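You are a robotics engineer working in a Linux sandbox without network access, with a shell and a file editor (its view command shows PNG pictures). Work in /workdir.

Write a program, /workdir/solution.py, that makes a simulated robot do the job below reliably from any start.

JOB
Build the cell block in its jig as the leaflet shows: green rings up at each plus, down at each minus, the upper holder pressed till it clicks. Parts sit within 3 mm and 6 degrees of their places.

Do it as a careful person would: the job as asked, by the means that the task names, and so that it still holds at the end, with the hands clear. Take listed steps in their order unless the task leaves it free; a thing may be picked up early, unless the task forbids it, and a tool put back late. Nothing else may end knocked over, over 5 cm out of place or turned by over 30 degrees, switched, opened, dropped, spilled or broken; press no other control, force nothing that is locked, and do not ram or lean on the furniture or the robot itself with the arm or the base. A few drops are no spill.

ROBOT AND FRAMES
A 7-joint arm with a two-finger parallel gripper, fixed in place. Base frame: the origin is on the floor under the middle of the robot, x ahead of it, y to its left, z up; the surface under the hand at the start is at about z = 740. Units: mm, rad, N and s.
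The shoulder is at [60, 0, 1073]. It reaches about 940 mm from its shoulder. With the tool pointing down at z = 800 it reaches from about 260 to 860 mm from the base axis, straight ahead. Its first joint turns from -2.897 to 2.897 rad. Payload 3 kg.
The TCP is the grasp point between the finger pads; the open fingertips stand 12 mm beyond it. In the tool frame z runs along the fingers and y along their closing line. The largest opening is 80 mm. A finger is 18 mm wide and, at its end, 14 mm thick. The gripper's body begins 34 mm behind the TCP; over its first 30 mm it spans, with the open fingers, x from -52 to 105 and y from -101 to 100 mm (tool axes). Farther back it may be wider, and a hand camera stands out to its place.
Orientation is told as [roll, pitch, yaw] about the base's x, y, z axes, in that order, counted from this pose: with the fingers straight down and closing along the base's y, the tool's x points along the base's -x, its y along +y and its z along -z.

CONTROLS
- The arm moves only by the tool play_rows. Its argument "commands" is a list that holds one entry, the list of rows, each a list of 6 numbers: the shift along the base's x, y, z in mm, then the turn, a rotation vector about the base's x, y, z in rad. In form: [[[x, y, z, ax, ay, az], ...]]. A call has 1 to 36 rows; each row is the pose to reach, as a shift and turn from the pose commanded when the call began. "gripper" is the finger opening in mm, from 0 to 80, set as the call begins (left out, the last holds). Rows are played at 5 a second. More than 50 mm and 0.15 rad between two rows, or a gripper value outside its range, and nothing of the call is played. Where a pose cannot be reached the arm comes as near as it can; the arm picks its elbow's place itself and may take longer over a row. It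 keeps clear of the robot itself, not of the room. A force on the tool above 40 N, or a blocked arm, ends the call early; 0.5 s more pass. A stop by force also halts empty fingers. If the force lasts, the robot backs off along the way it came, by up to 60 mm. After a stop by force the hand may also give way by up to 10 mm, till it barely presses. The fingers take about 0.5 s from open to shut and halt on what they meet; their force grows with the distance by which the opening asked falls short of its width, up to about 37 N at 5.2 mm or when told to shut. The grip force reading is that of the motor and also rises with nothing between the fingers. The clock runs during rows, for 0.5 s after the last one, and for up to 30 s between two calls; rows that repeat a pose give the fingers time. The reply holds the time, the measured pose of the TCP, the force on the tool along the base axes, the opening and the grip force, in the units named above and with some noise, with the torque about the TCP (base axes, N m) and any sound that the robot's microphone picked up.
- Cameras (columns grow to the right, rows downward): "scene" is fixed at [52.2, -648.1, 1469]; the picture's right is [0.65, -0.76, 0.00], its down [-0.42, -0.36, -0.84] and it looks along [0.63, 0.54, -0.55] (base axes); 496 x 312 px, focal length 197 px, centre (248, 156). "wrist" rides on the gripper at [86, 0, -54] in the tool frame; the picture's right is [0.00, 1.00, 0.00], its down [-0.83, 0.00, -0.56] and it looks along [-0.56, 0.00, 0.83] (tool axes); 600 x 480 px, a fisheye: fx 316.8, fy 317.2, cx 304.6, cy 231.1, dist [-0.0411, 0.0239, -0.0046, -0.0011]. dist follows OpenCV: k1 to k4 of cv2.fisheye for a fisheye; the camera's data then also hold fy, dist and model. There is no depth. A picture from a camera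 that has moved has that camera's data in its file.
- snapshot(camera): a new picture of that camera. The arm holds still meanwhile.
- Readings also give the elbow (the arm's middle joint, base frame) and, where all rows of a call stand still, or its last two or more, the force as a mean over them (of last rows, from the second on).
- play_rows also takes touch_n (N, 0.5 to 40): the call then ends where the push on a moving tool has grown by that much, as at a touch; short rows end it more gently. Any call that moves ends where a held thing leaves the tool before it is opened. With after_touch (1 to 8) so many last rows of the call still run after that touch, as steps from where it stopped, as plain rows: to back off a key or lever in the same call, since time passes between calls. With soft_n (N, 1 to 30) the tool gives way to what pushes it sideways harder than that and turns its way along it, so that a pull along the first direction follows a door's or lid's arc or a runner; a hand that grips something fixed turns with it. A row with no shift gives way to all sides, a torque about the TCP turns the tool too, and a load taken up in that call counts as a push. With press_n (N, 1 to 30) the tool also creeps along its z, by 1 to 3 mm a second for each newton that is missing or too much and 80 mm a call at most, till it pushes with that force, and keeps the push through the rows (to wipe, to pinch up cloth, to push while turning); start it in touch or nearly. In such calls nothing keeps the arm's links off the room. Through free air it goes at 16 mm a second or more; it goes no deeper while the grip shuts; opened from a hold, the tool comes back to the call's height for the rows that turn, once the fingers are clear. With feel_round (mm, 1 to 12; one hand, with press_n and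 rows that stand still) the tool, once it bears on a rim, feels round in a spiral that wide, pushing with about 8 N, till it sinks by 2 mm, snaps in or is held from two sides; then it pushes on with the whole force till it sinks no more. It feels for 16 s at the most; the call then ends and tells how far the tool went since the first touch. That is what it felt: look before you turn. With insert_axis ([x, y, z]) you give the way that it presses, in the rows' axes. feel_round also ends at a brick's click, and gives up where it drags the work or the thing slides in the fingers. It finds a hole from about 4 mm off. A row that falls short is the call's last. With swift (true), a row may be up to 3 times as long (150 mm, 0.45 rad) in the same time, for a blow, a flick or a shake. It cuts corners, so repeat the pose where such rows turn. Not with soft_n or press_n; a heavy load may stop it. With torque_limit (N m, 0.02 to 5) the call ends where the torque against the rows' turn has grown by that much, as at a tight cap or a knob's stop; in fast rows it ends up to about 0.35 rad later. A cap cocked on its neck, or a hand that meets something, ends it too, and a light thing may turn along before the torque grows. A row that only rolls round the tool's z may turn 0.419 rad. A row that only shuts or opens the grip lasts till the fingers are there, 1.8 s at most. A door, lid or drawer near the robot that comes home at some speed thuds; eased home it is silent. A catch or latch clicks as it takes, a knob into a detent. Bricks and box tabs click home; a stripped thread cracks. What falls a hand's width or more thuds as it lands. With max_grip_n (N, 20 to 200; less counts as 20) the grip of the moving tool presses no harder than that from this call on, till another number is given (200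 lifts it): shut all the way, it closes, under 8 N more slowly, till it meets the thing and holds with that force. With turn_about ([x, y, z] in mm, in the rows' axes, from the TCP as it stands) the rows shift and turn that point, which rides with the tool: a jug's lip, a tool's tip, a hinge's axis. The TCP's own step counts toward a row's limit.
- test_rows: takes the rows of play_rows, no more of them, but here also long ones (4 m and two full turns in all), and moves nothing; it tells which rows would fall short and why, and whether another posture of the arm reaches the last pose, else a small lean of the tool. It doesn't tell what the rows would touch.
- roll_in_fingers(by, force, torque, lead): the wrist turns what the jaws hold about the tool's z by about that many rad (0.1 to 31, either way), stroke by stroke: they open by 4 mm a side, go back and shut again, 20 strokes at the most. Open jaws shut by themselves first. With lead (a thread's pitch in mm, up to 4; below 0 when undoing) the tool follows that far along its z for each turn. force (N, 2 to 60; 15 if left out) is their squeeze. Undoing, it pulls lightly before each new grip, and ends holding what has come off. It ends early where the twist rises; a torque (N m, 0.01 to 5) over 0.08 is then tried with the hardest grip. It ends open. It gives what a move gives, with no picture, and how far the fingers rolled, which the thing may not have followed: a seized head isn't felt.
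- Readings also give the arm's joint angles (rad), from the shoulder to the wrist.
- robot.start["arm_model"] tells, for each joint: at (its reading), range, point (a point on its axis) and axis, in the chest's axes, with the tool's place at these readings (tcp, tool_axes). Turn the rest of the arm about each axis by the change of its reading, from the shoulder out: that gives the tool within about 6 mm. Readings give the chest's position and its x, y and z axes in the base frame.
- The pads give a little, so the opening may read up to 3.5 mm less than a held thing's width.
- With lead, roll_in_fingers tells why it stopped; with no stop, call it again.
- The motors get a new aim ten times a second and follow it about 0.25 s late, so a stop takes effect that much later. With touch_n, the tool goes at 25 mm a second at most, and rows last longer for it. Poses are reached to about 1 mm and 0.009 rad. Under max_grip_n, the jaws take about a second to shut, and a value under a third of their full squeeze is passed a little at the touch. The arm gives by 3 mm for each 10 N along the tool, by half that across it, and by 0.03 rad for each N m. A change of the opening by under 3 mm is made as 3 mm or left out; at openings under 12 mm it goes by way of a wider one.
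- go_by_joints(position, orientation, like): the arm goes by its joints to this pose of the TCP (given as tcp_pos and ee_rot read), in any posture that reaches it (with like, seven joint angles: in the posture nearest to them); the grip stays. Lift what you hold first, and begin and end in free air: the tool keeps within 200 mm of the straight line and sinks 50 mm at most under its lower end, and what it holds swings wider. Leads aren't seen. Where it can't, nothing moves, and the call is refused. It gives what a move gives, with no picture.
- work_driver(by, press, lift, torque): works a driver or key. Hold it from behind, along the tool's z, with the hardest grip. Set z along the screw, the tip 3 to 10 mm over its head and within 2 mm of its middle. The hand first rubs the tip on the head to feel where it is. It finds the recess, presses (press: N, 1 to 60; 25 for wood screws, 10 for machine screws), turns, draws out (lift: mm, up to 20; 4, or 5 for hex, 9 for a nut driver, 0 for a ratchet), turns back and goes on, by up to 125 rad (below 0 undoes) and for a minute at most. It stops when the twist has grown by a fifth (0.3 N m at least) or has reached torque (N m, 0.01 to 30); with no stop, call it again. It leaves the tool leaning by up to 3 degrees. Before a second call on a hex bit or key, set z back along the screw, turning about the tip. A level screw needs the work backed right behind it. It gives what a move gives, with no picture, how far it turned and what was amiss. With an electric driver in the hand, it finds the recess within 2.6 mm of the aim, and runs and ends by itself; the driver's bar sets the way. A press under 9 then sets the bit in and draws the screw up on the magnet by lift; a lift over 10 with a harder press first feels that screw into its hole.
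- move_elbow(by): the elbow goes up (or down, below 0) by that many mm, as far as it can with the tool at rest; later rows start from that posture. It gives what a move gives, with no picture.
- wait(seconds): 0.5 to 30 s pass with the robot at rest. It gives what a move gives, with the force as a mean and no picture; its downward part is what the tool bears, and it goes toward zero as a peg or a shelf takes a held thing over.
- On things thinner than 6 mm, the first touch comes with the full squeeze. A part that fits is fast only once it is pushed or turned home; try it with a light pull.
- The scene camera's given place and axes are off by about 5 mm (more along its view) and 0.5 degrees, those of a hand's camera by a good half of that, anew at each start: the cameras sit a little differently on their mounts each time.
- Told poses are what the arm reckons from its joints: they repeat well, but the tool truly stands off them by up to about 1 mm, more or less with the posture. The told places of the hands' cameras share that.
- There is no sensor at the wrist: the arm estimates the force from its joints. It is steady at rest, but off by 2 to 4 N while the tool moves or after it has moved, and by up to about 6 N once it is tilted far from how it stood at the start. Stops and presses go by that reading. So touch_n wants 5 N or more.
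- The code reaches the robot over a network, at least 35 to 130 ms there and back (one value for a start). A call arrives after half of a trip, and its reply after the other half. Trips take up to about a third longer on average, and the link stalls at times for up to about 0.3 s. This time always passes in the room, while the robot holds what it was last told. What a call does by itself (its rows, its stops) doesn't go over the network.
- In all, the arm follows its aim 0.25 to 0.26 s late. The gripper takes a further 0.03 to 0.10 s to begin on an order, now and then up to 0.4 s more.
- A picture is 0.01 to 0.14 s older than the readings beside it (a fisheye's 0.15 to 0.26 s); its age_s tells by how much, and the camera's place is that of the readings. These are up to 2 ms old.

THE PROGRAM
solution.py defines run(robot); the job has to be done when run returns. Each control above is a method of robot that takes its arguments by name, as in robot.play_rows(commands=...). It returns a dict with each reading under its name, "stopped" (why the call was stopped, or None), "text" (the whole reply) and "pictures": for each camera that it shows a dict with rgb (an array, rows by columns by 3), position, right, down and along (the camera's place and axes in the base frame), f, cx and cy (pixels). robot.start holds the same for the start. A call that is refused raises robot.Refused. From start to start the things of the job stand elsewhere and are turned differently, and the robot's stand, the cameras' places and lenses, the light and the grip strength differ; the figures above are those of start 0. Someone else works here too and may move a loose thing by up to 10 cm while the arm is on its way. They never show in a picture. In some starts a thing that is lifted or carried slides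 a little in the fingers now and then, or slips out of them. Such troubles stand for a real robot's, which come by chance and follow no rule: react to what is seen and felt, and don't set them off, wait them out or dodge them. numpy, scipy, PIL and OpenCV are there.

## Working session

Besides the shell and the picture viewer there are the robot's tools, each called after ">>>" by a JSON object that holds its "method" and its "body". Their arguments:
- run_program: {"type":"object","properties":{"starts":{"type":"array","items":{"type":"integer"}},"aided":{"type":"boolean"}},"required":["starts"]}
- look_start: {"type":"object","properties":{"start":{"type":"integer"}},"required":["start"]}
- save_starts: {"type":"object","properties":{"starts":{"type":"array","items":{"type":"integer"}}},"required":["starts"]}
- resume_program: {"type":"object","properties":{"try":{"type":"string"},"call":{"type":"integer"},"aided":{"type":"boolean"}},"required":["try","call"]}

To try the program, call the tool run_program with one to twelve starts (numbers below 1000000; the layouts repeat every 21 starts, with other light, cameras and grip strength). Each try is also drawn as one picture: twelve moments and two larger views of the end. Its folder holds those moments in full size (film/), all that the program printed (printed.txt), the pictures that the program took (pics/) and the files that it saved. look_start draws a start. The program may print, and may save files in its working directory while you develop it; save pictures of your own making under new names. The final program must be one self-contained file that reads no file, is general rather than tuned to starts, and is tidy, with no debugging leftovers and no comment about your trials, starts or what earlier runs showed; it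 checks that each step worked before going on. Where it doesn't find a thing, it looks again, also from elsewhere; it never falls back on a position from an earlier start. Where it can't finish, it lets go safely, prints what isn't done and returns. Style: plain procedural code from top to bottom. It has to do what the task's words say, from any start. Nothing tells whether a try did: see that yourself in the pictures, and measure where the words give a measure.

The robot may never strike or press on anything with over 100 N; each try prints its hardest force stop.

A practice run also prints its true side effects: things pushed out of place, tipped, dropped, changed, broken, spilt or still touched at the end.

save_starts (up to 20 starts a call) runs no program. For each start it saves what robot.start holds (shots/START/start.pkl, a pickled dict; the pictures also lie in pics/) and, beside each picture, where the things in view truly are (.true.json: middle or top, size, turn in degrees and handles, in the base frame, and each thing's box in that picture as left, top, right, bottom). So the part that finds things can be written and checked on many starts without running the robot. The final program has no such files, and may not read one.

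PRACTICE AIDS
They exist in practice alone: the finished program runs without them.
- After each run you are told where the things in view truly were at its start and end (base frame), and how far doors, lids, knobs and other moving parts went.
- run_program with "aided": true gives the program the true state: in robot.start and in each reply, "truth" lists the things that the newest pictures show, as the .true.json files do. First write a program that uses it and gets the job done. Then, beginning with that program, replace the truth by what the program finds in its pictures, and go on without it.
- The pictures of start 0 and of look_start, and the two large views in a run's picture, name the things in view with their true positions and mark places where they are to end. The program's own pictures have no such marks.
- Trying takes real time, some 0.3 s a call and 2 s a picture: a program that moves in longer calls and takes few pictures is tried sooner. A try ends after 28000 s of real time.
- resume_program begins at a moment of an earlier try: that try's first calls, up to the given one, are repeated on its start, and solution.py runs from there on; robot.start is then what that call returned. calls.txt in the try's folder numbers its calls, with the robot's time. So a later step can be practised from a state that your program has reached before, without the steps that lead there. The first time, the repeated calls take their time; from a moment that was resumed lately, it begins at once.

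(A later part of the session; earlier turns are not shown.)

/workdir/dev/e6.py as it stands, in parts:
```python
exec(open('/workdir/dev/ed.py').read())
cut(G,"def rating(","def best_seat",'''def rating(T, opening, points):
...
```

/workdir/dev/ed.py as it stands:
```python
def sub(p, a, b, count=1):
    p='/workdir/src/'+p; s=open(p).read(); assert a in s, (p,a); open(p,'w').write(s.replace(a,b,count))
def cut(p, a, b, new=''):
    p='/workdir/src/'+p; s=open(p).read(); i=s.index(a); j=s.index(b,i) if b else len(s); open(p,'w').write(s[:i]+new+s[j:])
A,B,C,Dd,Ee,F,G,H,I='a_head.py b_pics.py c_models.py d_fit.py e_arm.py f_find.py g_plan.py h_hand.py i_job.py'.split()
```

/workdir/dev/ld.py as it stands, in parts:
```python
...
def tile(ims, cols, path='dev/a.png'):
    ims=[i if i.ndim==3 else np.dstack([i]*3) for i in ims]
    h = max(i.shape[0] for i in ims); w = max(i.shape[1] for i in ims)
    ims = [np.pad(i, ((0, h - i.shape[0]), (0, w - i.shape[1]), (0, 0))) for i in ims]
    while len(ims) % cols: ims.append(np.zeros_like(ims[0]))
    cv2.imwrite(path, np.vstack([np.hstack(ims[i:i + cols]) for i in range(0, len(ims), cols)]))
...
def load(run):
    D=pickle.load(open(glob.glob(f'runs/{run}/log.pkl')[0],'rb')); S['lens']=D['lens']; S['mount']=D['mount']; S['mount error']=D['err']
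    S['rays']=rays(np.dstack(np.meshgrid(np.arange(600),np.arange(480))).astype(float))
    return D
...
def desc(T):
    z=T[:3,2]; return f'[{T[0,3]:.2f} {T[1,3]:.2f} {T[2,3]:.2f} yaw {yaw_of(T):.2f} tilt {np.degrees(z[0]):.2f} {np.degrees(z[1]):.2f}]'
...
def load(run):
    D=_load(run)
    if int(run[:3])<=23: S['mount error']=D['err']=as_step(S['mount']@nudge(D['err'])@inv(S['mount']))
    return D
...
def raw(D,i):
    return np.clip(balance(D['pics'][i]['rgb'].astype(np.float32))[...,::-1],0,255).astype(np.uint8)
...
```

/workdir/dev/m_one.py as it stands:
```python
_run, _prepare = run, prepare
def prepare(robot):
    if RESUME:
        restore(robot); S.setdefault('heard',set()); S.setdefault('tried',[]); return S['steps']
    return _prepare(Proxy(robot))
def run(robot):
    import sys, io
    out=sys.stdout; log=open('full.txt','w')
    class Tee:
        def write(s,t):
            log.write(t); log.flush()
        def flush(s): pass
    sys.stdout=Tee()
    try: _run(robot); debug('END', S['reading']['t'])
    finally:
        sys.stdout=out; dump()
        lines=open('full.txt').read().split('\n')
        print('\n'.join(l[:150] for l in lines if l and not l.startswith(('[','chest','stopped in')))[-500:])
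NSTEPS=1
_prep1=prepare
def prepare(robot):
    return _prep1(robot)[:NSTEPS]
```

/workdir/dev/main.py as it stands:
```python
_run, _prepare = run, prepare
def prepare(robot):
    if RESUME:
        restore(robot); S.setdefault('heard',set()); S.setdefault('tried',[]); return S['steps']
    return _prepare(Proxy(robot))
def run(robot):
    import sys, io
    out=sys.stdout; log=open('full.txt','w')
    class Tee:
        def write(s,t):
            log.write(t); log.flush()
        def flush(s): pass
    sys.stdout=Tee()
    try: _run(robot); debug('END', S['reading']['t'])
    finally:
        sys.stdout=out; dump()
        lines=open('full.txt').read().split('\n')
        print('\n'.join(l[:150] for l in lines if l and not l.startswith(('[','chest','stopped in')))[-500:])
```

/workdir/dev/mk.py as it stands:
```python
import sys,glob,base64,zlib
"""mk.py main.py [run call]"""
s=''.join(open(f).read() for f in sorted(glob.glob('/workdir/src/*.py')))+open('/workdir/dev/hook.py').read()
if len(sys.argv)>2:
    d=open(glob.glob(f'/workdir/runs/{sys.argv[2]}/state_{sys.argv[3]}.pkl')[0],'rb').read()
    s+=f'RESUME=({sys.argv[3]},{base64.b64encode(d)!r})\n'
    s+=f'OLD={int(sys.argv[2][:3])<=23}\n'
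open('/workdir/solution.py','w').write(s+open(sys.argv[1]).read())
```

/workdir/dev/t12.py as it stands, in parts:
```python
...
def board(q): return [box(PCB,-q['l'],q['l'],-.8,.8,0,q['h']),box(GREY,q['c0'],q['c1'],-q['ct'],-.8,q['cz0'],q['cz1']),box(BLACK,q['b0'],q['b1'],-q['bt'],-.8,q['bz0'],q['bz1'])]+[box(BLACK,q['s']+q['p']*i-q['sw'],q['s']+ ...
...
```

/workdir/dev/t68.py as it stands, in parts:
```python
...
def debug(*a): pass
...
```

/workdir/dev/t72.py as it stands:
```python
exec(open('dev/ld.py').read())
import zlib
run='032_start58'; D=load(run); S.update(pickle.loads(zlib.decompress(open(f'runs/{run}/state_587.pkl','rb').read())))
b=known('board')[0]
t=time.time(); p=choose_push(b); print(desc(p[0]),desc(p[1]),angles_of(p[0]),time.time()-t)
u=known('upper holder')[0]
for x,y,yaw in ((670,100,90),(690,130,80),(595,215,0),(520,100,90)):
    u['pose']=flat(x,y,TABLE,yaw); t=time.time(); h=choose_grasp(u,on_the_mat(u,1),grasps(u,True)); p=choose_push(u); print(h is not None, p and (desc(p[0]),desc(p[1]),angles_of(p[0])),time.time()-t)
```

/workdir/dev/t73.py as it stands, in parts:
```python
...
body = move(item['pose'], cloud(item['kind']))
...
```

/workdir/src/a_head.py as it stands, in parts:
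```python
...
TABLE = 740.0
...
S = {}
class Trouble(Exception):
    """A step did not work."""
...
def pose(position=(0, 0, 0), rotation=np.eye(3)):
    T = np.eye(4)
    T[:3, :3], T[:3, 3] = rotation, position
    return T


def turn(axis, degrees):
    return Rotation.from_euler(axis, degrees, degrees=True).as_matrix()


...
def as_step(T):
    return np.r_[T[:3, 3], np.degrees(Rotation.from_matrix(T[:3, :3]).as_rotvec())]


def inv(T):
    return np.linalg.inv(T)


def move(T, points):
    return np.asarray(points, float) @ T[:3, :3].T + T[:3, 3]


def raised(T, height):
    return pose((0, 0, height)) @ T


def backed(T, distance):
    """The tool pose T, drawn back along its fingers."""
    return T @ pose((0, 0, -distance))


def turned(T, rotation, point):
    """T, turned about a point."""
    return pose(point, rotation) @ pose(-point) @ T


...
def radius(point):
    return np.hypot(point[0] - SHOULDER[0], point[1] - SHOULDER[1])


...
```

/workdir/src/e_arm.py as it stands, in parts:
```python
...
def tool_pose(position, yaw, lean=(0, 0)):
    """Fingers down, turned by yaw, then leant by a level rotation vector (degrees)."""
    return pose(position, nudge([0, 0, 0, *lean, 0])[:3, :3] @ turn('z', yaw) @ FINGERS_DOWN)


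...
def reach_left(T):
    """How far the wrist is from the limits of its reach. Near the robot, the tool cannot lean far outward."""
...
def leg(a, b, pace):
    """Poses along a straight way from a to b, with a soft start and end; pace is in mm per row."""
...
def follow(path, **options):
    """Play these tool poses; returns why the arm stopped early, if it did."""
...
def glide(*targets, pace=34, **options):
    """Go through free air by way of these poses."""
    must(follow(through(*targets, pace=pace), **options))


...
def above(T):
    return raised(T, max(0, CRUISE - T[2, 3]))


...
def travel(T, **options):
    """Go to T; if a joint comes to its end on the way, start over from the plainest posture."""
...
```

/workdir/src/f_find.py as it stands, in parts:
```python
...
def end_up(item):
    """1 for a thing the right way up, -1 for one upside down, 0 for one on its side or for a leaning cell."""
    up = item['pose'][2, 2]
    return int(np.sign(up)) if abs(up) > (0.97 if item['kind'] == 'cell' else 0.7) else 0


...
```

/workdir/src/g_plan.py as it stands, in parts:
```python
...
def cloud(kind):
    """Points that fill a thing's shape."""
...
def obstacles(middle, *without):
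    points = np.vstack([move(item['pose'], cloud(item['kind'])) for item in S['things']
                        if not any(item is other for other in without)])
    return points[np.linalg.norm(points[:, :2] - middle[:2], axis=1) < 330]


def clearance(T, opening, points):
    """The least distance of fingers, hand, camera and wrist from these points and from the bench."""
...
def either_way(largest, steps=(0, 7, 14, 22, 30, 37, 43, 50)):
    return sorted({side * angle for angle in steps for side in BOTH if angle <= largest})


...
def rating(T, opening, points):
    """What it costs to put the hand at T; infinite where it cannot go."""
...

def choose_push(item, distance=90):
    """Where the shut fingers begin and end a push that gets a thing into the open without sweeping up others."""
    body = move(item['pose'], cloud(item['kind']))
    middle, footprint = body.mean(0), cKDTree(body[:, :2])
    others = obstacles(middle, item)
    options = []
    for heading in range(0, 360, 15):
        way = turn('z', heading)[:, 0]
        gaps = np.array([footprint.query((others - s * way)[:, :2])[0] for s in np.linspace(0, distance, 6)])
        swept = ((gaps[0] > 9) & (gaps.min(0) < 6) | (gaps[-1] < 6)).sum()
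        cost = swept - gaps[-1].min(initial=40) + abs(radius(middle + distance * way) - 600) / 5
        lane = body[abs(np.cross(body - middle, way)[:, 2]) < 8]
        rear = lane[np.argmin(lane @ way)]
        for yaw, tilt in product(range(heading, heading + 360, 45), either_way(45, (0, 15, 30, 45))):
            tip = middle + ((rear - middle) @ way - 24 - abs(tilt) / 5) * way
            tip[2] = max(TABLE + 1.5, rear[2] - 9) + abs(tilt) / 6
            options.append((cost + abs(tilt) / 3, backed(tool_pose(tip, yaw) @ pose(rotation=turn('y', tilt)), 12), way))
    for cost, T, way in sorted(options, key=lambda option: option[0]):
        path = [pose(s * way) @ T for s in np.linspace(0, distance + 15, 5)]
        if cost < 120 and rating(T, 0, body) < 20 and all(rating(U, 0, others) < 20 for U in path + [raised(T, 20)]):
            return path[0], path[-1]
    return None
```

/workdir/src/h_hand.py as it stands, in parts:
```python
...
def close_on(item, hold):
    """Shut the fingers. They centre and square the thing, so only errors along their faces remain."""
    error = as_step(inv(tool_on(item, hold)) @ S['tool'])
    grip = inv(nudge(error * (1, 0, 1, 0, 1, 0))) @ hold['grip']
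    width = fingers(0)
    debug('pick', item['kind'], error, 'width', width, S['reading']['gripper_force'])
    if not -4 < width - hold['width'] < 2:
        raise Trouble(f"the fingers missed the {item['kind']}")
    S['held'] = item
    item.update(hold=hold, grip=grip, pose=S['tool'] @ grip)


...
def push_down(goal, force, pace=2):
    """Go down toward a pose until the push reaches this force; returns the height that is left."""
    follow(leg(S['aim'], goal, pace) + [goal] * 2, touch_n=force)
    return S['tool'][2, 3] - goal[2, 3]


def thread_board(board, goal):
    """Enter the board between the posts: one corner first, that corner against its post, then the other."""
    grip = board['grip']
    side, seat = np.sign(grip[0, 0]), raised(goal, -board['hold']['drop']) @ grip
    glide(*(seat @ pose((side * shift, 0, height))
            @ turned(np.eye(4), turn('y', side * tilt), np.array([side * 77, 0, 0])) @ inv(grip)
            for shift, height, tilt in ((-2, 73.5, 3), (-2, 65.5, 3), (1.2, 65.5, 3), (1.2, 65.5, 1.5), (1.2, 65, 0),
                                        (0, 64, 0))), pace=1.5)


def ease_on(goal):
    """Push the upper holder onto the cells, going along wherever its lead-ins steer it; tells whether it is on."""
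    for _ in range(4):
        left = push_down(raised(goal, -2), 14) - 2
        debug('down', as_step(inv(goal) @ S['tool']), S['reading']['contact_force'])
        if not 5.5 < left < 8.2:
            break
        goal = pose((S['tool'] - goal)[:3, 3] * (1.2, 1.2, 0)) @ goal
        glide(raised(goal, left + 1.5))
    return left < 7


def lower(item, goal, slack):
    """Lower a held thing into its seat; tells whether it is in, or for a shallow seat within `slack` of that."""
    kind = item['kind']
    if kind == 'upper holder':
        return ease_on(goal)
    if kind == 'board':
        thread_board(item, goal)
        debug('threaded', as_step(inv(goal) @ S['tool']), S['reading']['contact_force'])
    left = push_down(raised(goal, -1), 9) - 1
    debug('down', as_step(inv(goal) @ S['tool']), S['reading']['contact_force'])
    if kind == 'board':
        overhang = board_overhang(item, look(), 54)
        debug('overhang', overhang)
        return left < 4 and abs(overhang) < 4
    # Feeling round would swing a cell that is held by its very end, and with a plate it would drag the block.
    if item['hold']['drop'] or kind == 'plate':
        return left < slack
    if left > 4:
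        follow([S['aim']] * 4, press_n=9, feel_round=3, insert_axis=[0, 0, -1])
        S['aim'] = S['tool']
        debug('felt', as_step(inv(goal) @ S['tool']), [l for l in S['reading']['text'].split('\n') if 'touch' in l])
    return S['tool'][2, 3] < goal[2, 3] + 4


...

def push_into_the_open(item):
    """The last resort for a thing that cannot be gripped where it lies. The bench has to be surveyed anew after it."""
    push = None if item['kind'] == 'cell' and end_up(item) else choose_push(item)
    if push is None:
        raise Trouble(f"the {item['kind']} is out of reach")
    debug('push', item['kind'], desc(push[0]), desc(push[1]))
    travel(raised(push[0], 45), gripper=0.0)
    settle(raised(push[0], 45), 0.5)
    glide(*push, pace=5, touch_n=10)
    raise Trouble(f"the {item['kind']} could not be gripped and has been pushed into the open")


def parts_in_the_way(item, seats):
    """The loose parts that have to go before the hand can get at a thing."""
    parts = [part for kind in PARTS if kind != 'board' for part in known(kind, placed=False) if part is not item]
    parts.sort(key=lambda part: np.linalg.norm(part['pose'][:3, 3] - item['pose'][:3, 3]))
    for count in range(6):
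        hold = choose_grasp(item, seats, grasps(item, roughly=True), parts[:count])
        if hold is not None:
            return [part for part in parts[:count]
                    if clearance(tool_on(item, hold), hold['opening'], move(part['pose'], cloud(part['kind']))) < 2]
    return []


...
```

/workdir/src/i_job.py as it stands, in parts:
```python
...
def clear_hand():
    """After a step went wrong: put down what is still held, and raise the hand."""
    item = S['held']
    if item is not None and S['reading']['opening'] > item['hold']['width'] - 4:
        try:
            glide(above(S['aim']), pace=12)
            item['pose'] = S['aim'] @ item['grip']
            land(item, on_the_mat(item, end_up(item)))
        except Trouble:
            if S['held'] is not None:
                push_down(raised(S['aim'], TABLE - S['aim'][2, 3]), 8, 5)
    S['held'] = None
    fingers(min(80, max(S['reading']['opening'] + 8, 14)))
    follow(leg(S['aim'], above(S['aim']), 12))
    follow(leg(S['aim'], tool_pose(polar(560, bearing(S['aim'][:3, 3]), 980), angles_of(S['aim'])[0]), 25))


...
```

```bash
cd /workdir; cat >> dev/t73.py <<'E'
print()
for heading in (165,180,195):
    way = turn('z', heading)[:, 0]
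    lane = body[abs(np.cross(body - middle, way)[:, 2]) < 8]
    rear = lane[np.argmin(lane @ way)]
    for yaw, tilt in product(range(heading, heading + 360, 45), either_way(45, (0, 15, 30, 45))):
        tip = middle + ((rear - middle) @ way - 24 - abs(tilt) / 5) * way
        tip[2] = max(TABLE + 1.5, rear[2] - 9) + abs(tilt) / 6
        T=backed(tool_pose(tip, yaw) @ pose(rotation=turn('y', tilt)), 12)
        path = [pose(s * way) @ T for s in np.linspace(0, distance + 15, 5)]
        if min(reach_left(T),reach_left(above(T)))>3: print(heading,yaw%360,tilt,round(reach_left(T)),round(clearance(T,0,body),1),np.array([clearance(U,0,others) for U in path]))
E
python dev/t73.py | tail -n +26
```

```text
165 165 30 25 7.7 [12.    0.    0.    2.18  3.88]
165 165 45 38 0.0 [0.   0.   0.   2.38 4.74]
165 210 15 17 6.1 [12.    0.    0.    3.86  4.34]
165 210 30 49 4.9 [12.    0.    0.    3.35  2.33]
165 210 45 63 0.0 [0.   0.   0.   0.   0.55]
165 255 15 3 9.3 [12.    0.    0.    4.48  5.58]
165 255 30 27 12.0 [12.    0.    0.    1.41  4.05]
165 255 45 40 12.0 [0. 0. 0. 0. 0.]
165 345 -45 38 -64.9 [-64.89 -64.89 -64.89 -64.89 -64.89]
165 345 -30 25 0.0 [0.   0.   0.   2.18 3.88]
165 30 -45 63 -64.9 [-64.89 -64.89 -64.89 -64.89 -64.89]
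165 30 -30 49 4.9 [0.   0.   0.   3.35 2.33]
165 30 -15 17 6.1 [12.    0.    0.    3.86  4.34]
165 75 -45 40 -64.9 [-64.89 -64.89 -64.89 -64.89 -64.89]
165 75 -30 27 12.0 [0. 0. 0. 0. 0.]
165 75 -15 3 9.3 [12.    0.    0.    4.48  5.58]
180 180 30 21 1.4 [6.71 0.56 0.   0.61 5.63]
180 180 45 36 0.0 [0.   0.   0.   0.   6.02]
180 225 30 32 0.5 [5.52 5.22 0.   5.04 0.76]
180 225 45 45 0.0 [0. 0. 0. 0. 0.]
180 0 -45 36 -93.7 [-93.74 -93.74 -93.74 -93.74 -93.74]
180 0 -30 21 0.0 [0.   0.   0.   0.61 5.63]
180 45 -45 45 -93.7 [-93.74 -93.74 -93.74 -93.74 -93.74]
180 45 -30 32 0.0 [0.   0.   0.   3.7  0.76]
195 195 30 15 0.0 [0.   0.   0.   0.83 0.27]
195 195 45 29 0.0 [0.   0.   0.   0.26 0.76]
195 240 30 12 0.0 [0. 0. 0. 0. 0.]
195 240 45 27 0.0 [0. 0. 0. 0. 0.]
195 15 -45 29 -130.9 [-130.88 -130.88 -130.88 -130.88 -130.88]
195 15 -30 15 -24.7 [-24.65 -24.65 -24.65 -24.65 -24.65]
195 60 -45 27 -130.9 [-130.88 -130.88 -130.88 -130.88 -130.88]
195 60 -30 12 -24.7 [-24.65 -24.65 -24.65 -24.65 -24.65]
```

```bash
cd /workdir; python - <<'E'
exec(open('/workdir/dev/ed.py').read())
cut(G,"def choose_push",None,'''def choose_drag(item, distance=90):
    """Where the shut fingers, set on a thing, begin and end a drag into the open that sweeps up nothing else."""
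    body = move(item['pose'], cloud(item['kind']))
    middle, footprint = body.mean(0), cKDTree(body[:, :2])
    others = obstacles(middle, item)
    middle[2] = body[footprint.query_ball_point(middle[:2], 10), 2].max()
    options = []
    for way in (turn('z', heading)[:, 0] for heading in range(0, 360, 10)):
        gaps = np.array([footprint.query((others - s * way)[:, :2])[0] for s in np.linspace(0, distance, 6)])
        swept = ((gaps[0] > 9) & (gaps.min(0) < 6) | (gaps[-1] < 6)).sum()
        cost = swept - gaps[-1].min(initial=40) + abs(radius(middle + distance * way) - 600) / 5
        options += [(cost + abs(tilt) / 3, way, tool_pose(middle + (0, 0, abs(tilt) / 6), yaw) @ pose(rotation=turn('y', tilt)))
                    for yaw in range(0, 360, 30) for tilt in either_way(45, (0, 15, 30, 45)) if cost < 120]
    for _, way, T in sorted(options, key=lambda option: option[0]):
        path = [pose(s * way) @ backed(T, 12) for s in np.linspace(0, distance, 5)]
        if all(rating(U, 0, others) < 20 for U in path + [raised(path[0], 20)]):
            return path[0], distance * way
    return None, None
''')
cut(H,"def push_into_the_open","def parts_in_the_way",'''def drag_into_the_open(item):
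    """The last resort for a thing that cannot be gripped where it lies. The bench has to be surveyed anew after it."""
    T, shift = (None, None) if item['kind'] == 'cell' and end_up(item) else choose_drag(item)
    if T is None:
        raise Trouble(f"the {item['kind']} is out of reach")
    debug('drag', item['kind'], desc(T), shift)
    travel(raised(T, 45), gripper=0.0)
    push_down(raised(T, -6), 6, 5)
    debug('touch', desc(S['tool']), S['reading']['contact_force'])
    follow(leg(S['aim'], pose(shift) @ S['aim'], 5), press_n=6, insert_axis=[0, 0, -1])
    debug('dragged', desc(S['tool']), S['reading']['contact_force'], S['reading']['text'])
    S['aim'] = S['tool']
    raise Trouble(f"the {item['kind']} could not be gripped and has been dragged into the open")


''')
sub(H,"push_into_the_open(item)","drag_into_the_open(item)")
sub(I,"push_into_the_open(item)","drag_into_the_open(item)")
E
sed -i 's/choose_push/choose_drag/g; s/desc(p\[1\])/p[1]/g; s/p and (/p[0] is not None and (/' dev/t72.py; python dev/t72.py; python dev/mk.py dev/m_one.py 032_start58 587
```

```text
[667.11 458.41 771.07 yaw 180.00 tilt 0.00 0.00] [-90.   0.   0.] [0. 0. 0.] 0.33595752716064453
False ('[673.06 100.20 765.79 yaw -0.00 tilt -14.83 0.00]', array([ 77.94, -45.  ,   0.  ]), array([180.,   0.,  15.])) 2.673142671585083
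False ('[689.99 130.20 763.70 yaw -0.00 tilt 0.00 0.00]', array([ 45.  , -77.94,   0.  ]), array([180.,   0.,   0.])) 3.6058950424194336
True ('[595.20 221.04 767.09 yaw -90.00 tilt -0.00 -28.65]', array([-45.  ,  77.94,   0.  ]), array([ 90., -30.,   0.])) 1.210965871810913
False ('[516.85 100.20 765.79 yaw 180.00 tilt 14.83 0.00]', array([-57.85,  68.94,   0.  ]), array([ -0.,   0., -15.])) 1.4657821655273438
```

>>> {"method": "resume_program", "body": {"try": "032_start58", "call": 587}}

```text
start 58: the program ran to its end; ended at 1699 s after 288 calls; force stops 0; side effects: none; picture: runs/034_start58/film.png
truly, at the start (base frame, mm): black lower holder middle [729.0, 205.0, 776.0], turned 70.0 degrees; green sensing board middle [719.0, 525.0, 781.0], turned 3.0 degrees; banded cell middle [846.0, -150.0, 775.0], turned -70.0 degrees; banded cell middle [540.0, -213.0, 775.0], turned 101.0 degrees; banded cell middle [711.0, -264.0, 781.0], turned 116.0 degrees; banded cell middle [665.0, -266.0, 781.0], turned 69.0 degrees; banded cell middle [779.0, -136.0, 775.0], turned 82.0 degrees; banded cell middle [623.0, 267.0, 775.0], turned 136.0 degrees; banded cell middle [662.0, -174.0, 781.0], turned -119.0 degrees; banded cell middle [739.0, 339.0, 781.0], turned -160.0 degrees; banded cell middle [807.0, 439.0, 775.0], turned 57.0 degrees; banded cell middle [553.0, 378.0, 775.0], turned -70.0 degrees; banded cell middle [688.0, 379.0, 781.0], turned 59.0 degrees; banded cell middle [727.0, 430.0, 781.0], turned 12.0 degrees; tabbed nickel plate middle [651.0, -400.0, 750.0], turned -165.0 degrees; tabbed nickel plate middle [912.0, -197.0, 750.0], turned 85.0 degrees
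truly, at the end (base frame, mm): black lower holder middle [595.0, 101.0, 786.0], turned 90.0 degrees; green sensing board middle [595.0, 101.0, 785.0], turned 90.0 degrees; banded cell middle [613.0, 113.0, 787.0], turned -39.0 degrees; banded cell middle [578.0, 162.0, 787.0], turned 131.0 degrees; banded cell middle [578.0, 137.0, 787.0], turned -143.0 degrees; banded cell middle [578.0, 88.0, 787.0], turned -169.0 degrees; banded cell middle [577.0, 64.0, 787.0], turned 11.0 degrees; banded cell middle [578.0, 113.0, 787.0], turned -75.0 degrees; banded cell middle [578.0, 39.0, 787.0], turned -11.0 degrees; banded cell middle [613.0, 88.0, 787.0], turned -134.0 degrees; banded cell middle [613.0, 162.0, 787.0], turned -19.0 degrees; banded cell middle [613.0, 64.0, 787.0], turned -100.0 degrees; banded cell middle [613.0, 39.0, 787.0], turned 86.0 degrees; banded cell middle [613.0, 138.0, 787.0], turned 39.0 degrees; tabbed nickel plate middle [651.0, -400.0, 750.0], turned -165.0 degrees; tabbed nickel plate middle [912.0, -197.0, 750.0], turned 85.0 degrees
tcp_pos: [579.0, 459.5, 760.1]
ee_rot: [0.005, -0.003, 0.003]
contact_force: [1.2, 0.2, 5.7]
torque: [-0.07, -0.24, 0.0]
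opening: 0.0
gripper_force: 25.7
joint angles: [1.047, 0.934, -0.379, 1.555, 0.459, 0.737, 0.464]
elbow: [235.8, 244.1, 1200.2]
joints allow a turn about the tool's z of: [1.745, -4.712]
board: the board could not be gripped and has been dragged into the open
board: the board would not go in
The cell block is built.
```

```bash
cd /workdir; grep -v -E "^(chest|tcp_pos|ee_rot|contact|torque|opening|gripper_f|joint|elbow|t:)" runs/034_start58/full.txt | cut -c1-175 | head -110
```

```text
[587 p-1] CHECKPOINT 
[587 p-1] STEP board
[587 p-1] drag board [667.11 458.41 771.07 yaw 180.00 tilt 0.00 0.00] [-90.   0.   0.]
[589 p-1] touch [667.50 459.80 774.10 yaw -179.83 tilt -0.00 0.11] [-0.6, 1.2, 2.4]
[590 p-1] dragged [579.00 459.50 760.10 yaw -179.83 tilt 0.17 0.29] [1.2, 0.2, 5.7] t: 1157.7
board: the board could not be gripped and has been dragged into the open
[595 p-1] straight [0.74, -0.199, -0.016, 2.436, -0.005, 0.901, 0.005] [-0.11 -0.23 -0.3 ]
[613 p8] CHECKPOINT stock
[613 p8] STEP board
[613 p8] PART board [598.06 494.07 742.67] [6.69 0.   0.  ] [-0. 13. 33.]
[615 p9] locate board [0.49 0.04 1.37] 0.87
[617 p10] locate board [ 0.38 -0.4   0.19] 0.7
[617 p10] locate board [-0.29  0.18 -0.13] 0.73
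[620 p10] pick board [-0.22  0.24  3.99 -0.11 -0.11  0.26] width 64.6 32.9
[629 p10] landed [-0.67  0.72 -1.17 -0.29 -0.11  0.17] [-2.3, 0.3, 0.5]
[633 p11] locate board [1.36 1.07 0.11] 0.88
[640 p11] pick board [-0.48 -0.12  0.07  0.2  -0.05 -0.23] width 1.0 33.1
[645 p11] landed [-0.23 -0.88 -6.57 -0.   -0.12 -0.  ] [-1.2, -0.4, 0.7]
[650 p11] pick board [-0.24 -0.28 -0.8   0.17  0.06 -0.  ] width 0.6 33.3
[653 p12] board [-0.    0.26 -0.    0.04  0.   -0.05] 0.73 overhang 0.5999999999999943
[653 p12] base [-0.03  0.21  0.89  0.    0.   -0.09] 0.83
[659 p12] settled [ 0.24 -0.14  0.11 -0.18  0.06  0.02] [-1.5, -0.4, -0.1]
[660 p12] threaded [  0.29  -0.3  -52.19   0.45  -0.74  -0.04] [-2.1, -2.5, 7.0]
[661 p12] down [  3.15  -0.94 -15.09   0.45  -0.74   0.14] [-0.7, 1.1, 1.4]
[662 p13] overhang -3.6500000000000057
[664 p14] board [ 0.   -0.34  0.    0.12 -0.   -0.7 ] 0.27 overhang -14.400000000000006
[668 p14] landed [ -1.16  -0.38 -26.49   0.16   0.51  -0.06] [-1.5, 0.2, 0.1]
[675 p14] pick board [ 0.64 -0.1  -0.1   0.11  0.11  0.23] width 0.0 25.8
[678 p15] board [ 0. -0.  0. -0. -0.  0.] 0.0 overhang -36.900000000000006
[682 p15] landed [ 0.64  0.48  2.82 -0.11  0.11 -0.  ] [-1.3, 0.6, 0.5]
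[685 p15] pick board [ 0.21  0.22 -0.3  -0.11  0.23  0.  ] width 0.0 26.4
[688 p16] board [ 0. -0. -0.  0. -0.  0.] 0.0 overhang -36.900000000000006
[696 p16] landed [ 0.05 -0.6   2.83  0.   -0.17 -0.  ] [-1.2, 0.1, 0.9]
[703 p16] pick board [ 0.51  0.55  0.    0.    0.06 -0.  ] width 0.0 25.3
[706 p17] board [-0.  0. -0.  0. -0. -0.] 0.0 overhang -36.900000000000006
[711 p17] landed [0.02 0.37 2.51 0.23 0.06 0.11] [-0.7, -0.2, 0.8]
[714 p17] pick board [-0.13  0.1   0.3   0.23  0.11  0.11] width 0.0 26.0
[717 p18] board [ 0.  0.  0. -0.  0.  0.] 0.0 overhang -36.900000000000006
[722 p18] landed [-0.   -0.18  2.52  0.34  0.17  0.11] [-0.6, 0.7, -0.1]
[726 p18] pick board [ 0.11  0.25 -0.1   0.    0.   -0.17] width 0.0 25.8
[729 p19] board [ 0.  0.  0.  0.  0. -0.] 0.0 overhang -36.900000000000006
[736 p19] landed [-0.43  0.29  3.2   0.    0.   -0.29] [-1.2, 1.2, 0.7]
[739 p19] pick board [-0.38 -0.04  0.7   0.    0.   -0.29] width 0.0 25.8
[742 p20] board [-0. -0.  0.  0.  0. -0.] 0.0 overhang -36.900000000000006
[747 p20] landed [-0.35  0.29  2.8  -0.   -0.11 -0.  ] [-0.6, 0.4, -0.3]
[750 p20] pick board [ 0.04  0.37  0.5  -0.   -0.11 -0.  ] width 0.0 26.0
[753 p21] board [ 0. -0. -0. -0. -0. -0.] 0.0 overhang -36.900000000000006
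[760 p21] landed [ 0.39 -0.43  3.08 -0.17 -0.    0.29] [-1.4, 0.1, 0.2]
[767 p21] pick board [-0.64  0.14  0.2   0.11 -0.   -0.29] width 0.0 25.9
[770 p22] board [-0. -0.  0.  0. -0. -0.] 0.0 overhang -36.900000000000006
[778 p22] landed [ 0.73 -0.13  3.4  -0.11  0.29  0.11] [-1.2, -0.5, 0.8]
[785 p22] pick board [-0.05  0.39 -0.3  -0.11  0.29 -0.4 ] width 0.0 25.5
board: the board would not go in
[795 p22] landed [ 0.03 -0.24  1.5  -0.17  0.23  0.11] [-1.5, 0.2, 0.2]
[816 p31] CHECKPOINT stock
[816 p31] STEP board
[816 p31] PART board [484.86 359.29 742.29] [74.83  0.    0.  ] [-0. 13. 33.]
[818 p32] locate board [1.06 1.07 1.2 ] 0.77
[820 p33] locate board [ 0.27  0.5  -0.19] 0.84
[820 p33] locate board [-0.13 -0.49  0.31] 0.82
[826 p33] pick board [ 0.14 -0.05  4.12  0.11  0.23  0.2 ] width 64.6 33.2
[835 p33] landed [-0.93 -0.01 -1.2   0.    0.06 -0.2 ] [-2.7, 0.9, 4.7]
[839 p34] locate board [-0.12  0.07  0.06] 0.93
[847 p34] pick board [-0.44  0.   -0.24  0.08 -0.19  0.09] width 1.0 33.1
[852 p34] landed [-0.72 -0.21 -6.86 -0.12 -0.1  -0.29] [-0.9, 0.3, 0.3]
[858 p34] pick board [-0.24 -0.21 -0.2  -0.29  0.12 -0.29] width 0.6 33.4
[861 p35] board [ 0.    0.04  0.   -0.03  0.    0.2 ] 0.79 overhang 0.8499999999999943
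[861 p35] base [ 0.13 -0.08  0.57  0.    0.    0.1 ] 0.81
[865 p35] settled [-0.03  0.05  0.19  0.2  -0.12 -0.2 ] [-0.7, 0.3, 0.2]
[866 p35] threaded [  0.57  -0.07 -48.41   0.08   0.06  -0.14] [-0.6, -3.1, 0.0]
[867 p35] down [ 0.67 -0.75  0.69  0.08 -0.   -0.03] [-1.5, -3.6, 0.5]
[868 p36] overhang 0.09999999999999432
[872 p37] placed [-0.17  0.36  0.44] [0.   0.   0.14] 0.6
The cell block is built.
[875 p37] END 1698.6
```

```bash
cd /workdir; grep -h -E "pick (board|plate)" runs/0[23]*/full.txt | awk '{w=$(NF-1); if (w<5) print $4, w}' | sort | uniq -c | tr '\n' ';'; echo; grep -A2 -E "\] threaded" runs/03*/full.txt | grep -v "^--" | sed 's/runs.//; s/.full.txt//' | cut -c1-120 | awk '/threaded/{a=$0} /down/{b=$0} /overhang/{print a; sub(/^.*down/,"      down",b); print b, $NF}' | cut -c1-110
```

```text
     25 board 0.0;      2 board 0.4;      4 board 0.5;     14 board 0.6;     46 board 0.7;     27 board 0.8;      4 board 0.9;     10 board 1.0;     27 plate 0.7;     54 plate 0.8;     20 plate 0.9;     27 plate 1.0;      3 plate 1.1;      2 plate 1.5;      1 plate 1.6;      1 plate 1.7;
031_start42:[556 p132] threaded [ -0.76  -0.06 -48.41   0.18  -0.11  -0.14] [-1.2, -1.4, 0.3]
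      down [-0.71  0.39  0.69 -0.05 -0.   -0.03] [-3.5, -0.7, 2.6] 0.3499999999999943
031_start43:[470 p113] threaded [  0.92  -0.53 -48.14  -0.     0.23   0.25] [-1.0, 0.6, 1.5]
      down [ 1.22 -0.39  0.36 -0.12  0.12  0.14] [-0.7, -3.7, 4.0] 0.09999999999999432
031_start44:[389 p74] threaded [  1.15   0.17 -47.9    0.32  -0.06  -0.12] [0.0, -3.7, 0.9]
      down [ 1.2   0.25  0.5   0.2   0.11 -0.  ] [-0.5, -3.2, 1.9] 0.09999999999999432
031_start45:[370 p75] threaded [  0.25   0.06 -47.92   0.33  -0.12  -0.22] [-1.4, -1.2, -1.5]
      down [-0.14 -0.08  0.28  0.33 -0.   -0.11] [-1.4, -0.7, -0.3] -0.6500000000000057
031_start46:[385 p85] threaded [  0.45  -0.29 -48.46  -0.35   0.11   0.05] [-2.0, -1.9, 0.6]
      down [ 0.25 -0.63  0.24 -0.24 -0.    0.05] [0.1, -0.8, 1.1] -0.15000000000000568
031_start47:[559 p127] threaded [ -0.36  -0.45 -48.07  -0.02   0.06  -0.01] [1.5, -1.0, 0.5]
      down [ 0.09  0.65  1.12 -0.13  0.06 -0.13] [0.3, -0.3, 0.6] 0.09999999999999432
031_start48:[339 p71] threaded [  0.24   0.7  -47.98  -0.     0.    -0.07] [1.3, -2.6, -0.9]
      down [ 0.34 -0.04  0.22  0.11 -0.17 -0.13] [2.3, -1.6, -2.1] 0.3499999999999943
031_start49:[428 p84] threaded [  0.84  -0.67 -48.39   0.44  -0.29  -0.  ] [0.1, 0.2, -1.0]
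      down [-0.06  0.33  0.3   0.33 -0.29 -0.12] [-0.4, -0.5, 2.7] -0.15000000000000568
031_start50:[337 p71] threaded [  0.46   0.17 -48.72  -0.09  -0.06  -0.07] [1.8, -2.0, -2.0]
      down [ 0.22 -0.8   0.08 -0.03 -0.06  0.1 ] [1.8, 2.1, 0.9] -0.4000000000000057
031_start51:[369 p74] threaded [ -0.65   0.55 -48.13   0.11  -0.     0.13] [1.0, 0.4, 1.8]
      down [-0.83 -0.11  0.17  0.34  0.    0.48] [3.0, 3.0, 1.1] 0.09999999999999432
031_start52:[348 p71] threaded [  0.53   0.26 -48.57  -0.02  -0.23   0.12] [0.6, 0.1, -1.4]
      down [  1.12  -0.36 -41.57  -0.13   0.     0.12] [1.1, -1.6, -0.2] 3.5999999999999943
031_start52:[357 p73] threaded [  0.31  -0.3  -47.66  -0.11   0.12   0.05] [1.3, -0.3, -1.1]
      down [-0.07 -0.81  0.24  0.18  0.    0.28] [5.2, -1.7, 0.8] 0.09999999999999432
031_start53:[424 p88] threaded [ -0.05  -0.2  -48.02  -0.07  -0.29   0.01] [0.8, -1.6, 0.9]
      down [ 0.35  0.06  0.58 -0.07 -0.4   0.01] [0.5, 0.3, 2.0] -0.9000000000000057
032_start55:[848 p226] threaded [  0.15   0.24 -47.77  -0.12  -0.29  -0.19] [-1.3, 2.3, 0.3]
      down [-0.35  0.63  0.93 -0.12 -0.12 -0.13] [-0.1, 2.6, 1.9] -0.4000000000000057
032_start56:[554 p133] threaded [  0.01  -0.26 -48.44  -0.13  -0.17   0.28] [-0.6, 1.4, 2.8]
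      down [-0.09 -0.05  0.66 -0.13 -0.11  0.28] [-0.9, 2.0, 1.9] 0.09999999999999432
032_start57:[927 p203] threaded [  0.24  -0.44 -48.18  -0.06  -0.06  -0.16] [-2.3, 0.5, 1.5]
      down [-0.29  0.04  0.71 -0.18 -0.06 -0.04] [-0.4, 2.0, 2.0] -0.15000000000000568
032_start60:[478 p100] threaded [  1.15  -1.6  -51.71  -0.3   -0.8    0.31] [0.8, -1.3, 5.1]
      down [  2.75  -1.77 -16.61  -0.3   -0.69   0.37] [2.8, -0.6, -0.9] -3.9000000000000057
032_start60:[654 p121] threaded [  1.5    0.34 -48.27  -0.13   0.17  -0.1 ] [0.9, -4.0, 1.8]
      down [ 1.41 -0.24  0.03 -0.02 -0.    0.13] [2.6, -4.0, 2.9] 0.09999999999999432
032_start61:[633 p156] threaded [  0.41  -0.42 -48.     0.02  -0.11   0.24] [1.0, -1.1, 0.2]
      down [ 0.65 -0.09  0.5  -0.1  -0.11  0.24] [0.3, -1.6, 2.7] 0.09999999999999432
032_start63:[718 p158] threaded [ -0.65   0.04 -48.67   0.11   0.17  -0.15] [1.1, -1.6, -1.1]
      down [-0.4   0.74  0.43  0.11  0.17 -0.2 ] [-0.5, 0.0, 0.6] 0.3499999999999943
032_start64:[850 p216] threaded [  0.98  -0.7  -47.94   0.24   0.17   0.01] [0.3, -1.9, 0.2]
      down [ 1.19 -0.76  0.16  0.07  0.   -0.22] [-2.1, -4.1, 3.8] -0.9000000000000057
032_start66:[501 p117] threaded [  0.44   0.29 -47.7    0.41   0.17   0.03] [2.0, -3.1, 0.2]
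      down [0.78 0.04 0.9  0.46 0.   0.08] [2.4, -4.3, 2.2] 0.09999999999999432
034_start58:[660 p12] threaded [  0.29  -0.3  -52.19   0.45  -0.74  -0.04] [-2.1, -2.5, 7.0]
      down [  3.15  -0.94 -15.09   0.45  -0.74   0.14] [-0.7, 1.1, 1.4] -3.6500000000000057
034_start58:[866 p35] threaded [  0.57  -0.07 -48.41   0.08   0.06  -0.14] [-0.6, -3.1, 0.0]
      down [ 0.67 -0.75  0.69  0.08 -0.   -0.03] [-1.5, -3.6, 0.5] 0.09999999999999432
```

```bash
cd /workdir; cat > dev/t74.py <<'E'
exec(open('dev/ld.py').read())
D=load('034_start58')
tile([raw(D,i) for i in (12,13,14,35)],2)
E
python dev/t74.py
```

```text
(no output)
```

View /workdir/dev/a.png

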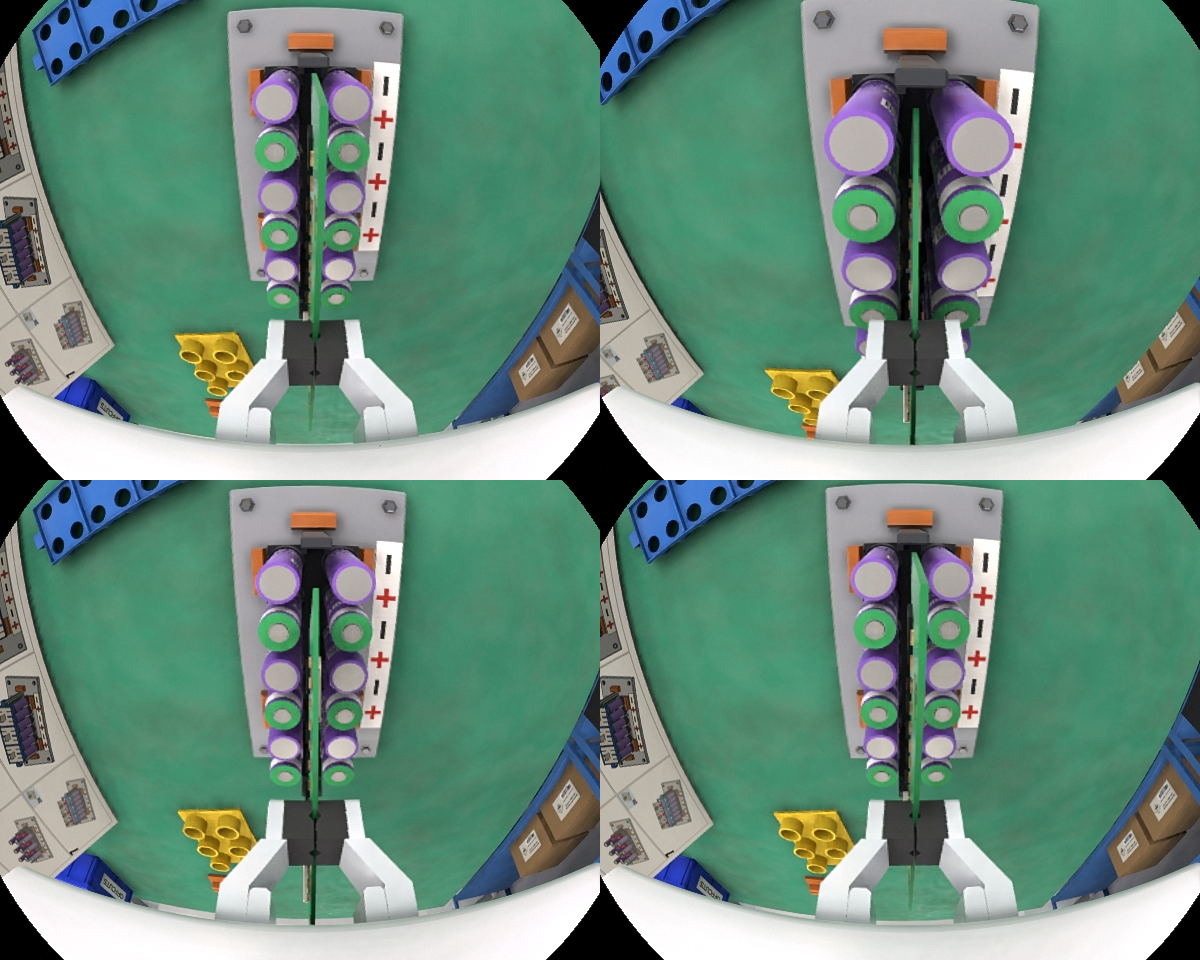

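```bash
cd /workdir; python - <<'E'
exec(open('/workdir/dev/ed.py').read())
cut(H,"def thread_board","def ease_on",'''def thread_board(board, goal):
    """Enter the board between the posts: one corner, that against its post, then the other. Tells whether both are in."""
    grip = board['grip']
    side, seat = np.sign(grip[0, 0]), raised(goal, -board['hold']['drop']) @ grip

    def held_at(shift, height, tilt):
        tipped = turned(np.eye(4), turn('y', side * tilt), np.array([side * 77, 0, 0]))
        return seat @ pose((side * shift, 0, height)) @ tipped @ inv(grip)

    glide(held_at(-2, 73.5, 3), held_at(-2, 65.5, 3), pace=1.5)
    for shift in (1.4, 2.4, 3.4):
        glide(held_at(shift, 65.5, 3), held_at(shift, 65.5, 1.5), held_at(shift, 65, 0), held_at(0, 64, 0), pace=1.5)
        debug('threaded', shift, as_step(inv(S['aim']) @ S['tool']), S['reading']['contact_force'])
        if S['tool'][2, 3] < S['aim'][2, 3] + 2:
            return True
    return False


''')
sub(H,'''    if kind == 'board':
        thread_board(item, goal)
        debug('threaded', as_step(inv(goal) @ S['tool']), S['reading']['contact_force'])
''','''    if kind == 'board' and not thread_board(item, goal):
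        return False
''')
sub(H,"    if not -4 < width - hold['width'] < 2:","    if not max(0.2, hold['width'] - 4) < width < hold['width'] + 2:")
sub(H,"""    debug('dragged', desc(S['tool']), S['reading']['contact_force'], S['reading']['text'])
""","""    debug('dragged', desc(S['tool']), S['reading']['contact_force'])
""")
sub(I,"S['reading']['opening'] > item['hold']['width'] - 4:","S['reading']['opening'] > max(0.2, item['hold']['width'] - 4):")
E
grep -n "width'\] - 4" src/*.py; grep -n "CHECKPOINT" runs/032_start54/full.txt | tail -8; grep -A14 "^\[504" runs/032_start54/full.txt | cut -c1-170 | head -40; python dev/mk.py dev/m_one.py 032_start54 504
```

```text
src/h_hand.py:68:    if not max(0.2, hold['width'] - 4) < width < hold['width'] + 2:
src/i_job.py:168:    if item is not None and S['reading']['opening'] > max(0.2, item['hold']['width'] - 4):
113:[254 p65] CHECKPOINT 
125:[271 p69] CHECKPOINT 
137:[290 p73] CHECKPOINT 
148:[325 p84] CHECKPOINT stock
158:[359 p95] CHECKPOINT stock
170:[384 p99] CHECKPOINT 
194:[432 p106] CHECKPOINT 
218:[504 p123] CHECKPOINT stock
[504 p123] CHECKPOINT stock
[504 p123] STEP minus cell in the near row, column 4
[504 p123] nearer cell [341.71 390.21 749.76] [183.97   2.56 -36.91] [0. 0. 0.] [445.34 406.34 775.  ]
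[507 p124] locate cell [ 0.68 -0.03 -0.57] 0.61
[509 p125] locate cell [-0.55  0.2   0.25] 0.98
[509 p125] locate cell [ 0.02 -0.1   0.2 ] 0.79
[513 p125] pick cell [-0.01 -0.2  -0.17 -0.15  0.01 -0.11] width 19.8 42.3
[517 p126] grip [-0.66  0.31 -0.43  0.42 -0.32 -0.72] [0.89, 0.78, 0.72, 0.23, 0.27, 0.3, 0.25, 0.74, 0.72, 0.72, 0.72]
[521 p126] landed [-0.44  0.24  0.13  0.24 -0.17 -0.04] [-0.8, -1.2, 6.3]
[523 p126] PART cell [445.34 406.34 775.  ] [90.  0.  0.] [ -0.    0.  -38.5]
minus cell in the near row, column 4: the arm stopped: out of reach
minus cell in the near row, column 4: the arm stopped: out of reach
minus cell in the near row, column 4: the arm stopped: out of reach
minus cell in the near row, column 4: the arm stopped: out of reach
minus cell in the near row, column 4: the arm stopped: out of reach
minus cell in the near row, column 4: the arm stopped: out of reach
minus cell in the near row, column 4: the arm stopped: out of reach
```

>>> {"method": "resume_program", "body": {"try": "032_start54", "call": 504}}

```text
start 54: the program ran to its end; ended at 1717 s after 293 calls; force stops 0; side effects: none; picture: runs/035_start54/film.png
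truly, at the start (base frame, mm): black lower holder middle [744.0, 199.0, 776.0], turned 136.0 degrees; green sensing board middle [671.0, 534.0, 781.0], turned -30.0 degrees; banded cell middle [873.0, -192.0, 775.0], turned 40.0 degrees; banded cell middle [681.0, -211.0, 781.0], turned -31.0 degrees; banded cell middle [724.0, -260.0, 781.0], turned 110.0 degrees; banded cell middle [678.0, -256.0, 781.0], turned 63.0 degrees; banded cell middle [762.0, -88.0, 775.0], turned 153.0 degrees; banded cell middle [500.0, 363.0, 775.0], turned -57.0 degrees; banded cell middle [685.0, -165.0, 781.0], turned -125.0 degrees; banded cell middle [729.0, 338.0, 781.0], turned -177.0 degrees; banded cell middle [736.0, 384.0, 781.0], turned 89.0 degrees; banded cell middle [559.0, 443.0, 775.0], turned 1.0 degrees; banded cell middle [690.0, 391.0, 781.0], turned 42.0 degrees; tabbed nickel plate middle [547.0, -186.0, 750.0], turned 179.0 degrees; tabbed nickel plate middle [809.0, -295.0, 750.0], turned -23.0 degrees; tabbed nickel plate middle [541.0, -350.0, 750.0], turned -96.0 degrees
truly, at the end (base frame, mm): black lower holder middle [596.0, 99.0, 786.0], turned 90.0 degrees; green sensing board middle [671.0, 534.0, 781.0], turned -30.0 degrees; banded cell middle [578.0, 111.0, 787.0], turned -48.0 degrees; banded cell middle [805.0, -286.0, 752.0], turned 168.0 degrees; banded cell middle [613.0, 62.0, 787.0], turned -176.0 degrees; banded cell middle [578.0, 62.0, 787.0], turned -102.0 degrees; banded cell middle [578.0, 136.0, 787.0], turned -26.0 degrees; banded cell middle [427.0, 317.0, 751.0], turned -153.0 degrees; tabbed nickel plate middle [547.0, -186.0, 750.0], turned 179.0 degrees; tabbed nickel plate middle [820.0, -297.0, 750.0], turned -19.0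 degrees; tabbed nickel plate middle [541.0, -350.0, 750.0], turned -96.0 degrees; blue upper holder middle [778.0, 19.0, 748.0], turned -35.0 degrees; yellow cell caddy middle [714.0, 388.0, 752.0], turned -100.0 degrees; board stand middle [671.0, 534.0, 750.0], turned -30.0 degrees
minus cell in the near row, column 4: the cell slipped out of the fingers
minus cell in the near row, column 4: the cell is not where it was
minus cell in the near row, column 4: the arm stopped: out of reach
minus cell in the near row, column 4: the arm stopped: out of reach
minus cell in the near row, column 4: the cell slipped out of the fingers
Stopped: it found no way there; nothing moved. Not done: minus cell in the near row, column 4
```

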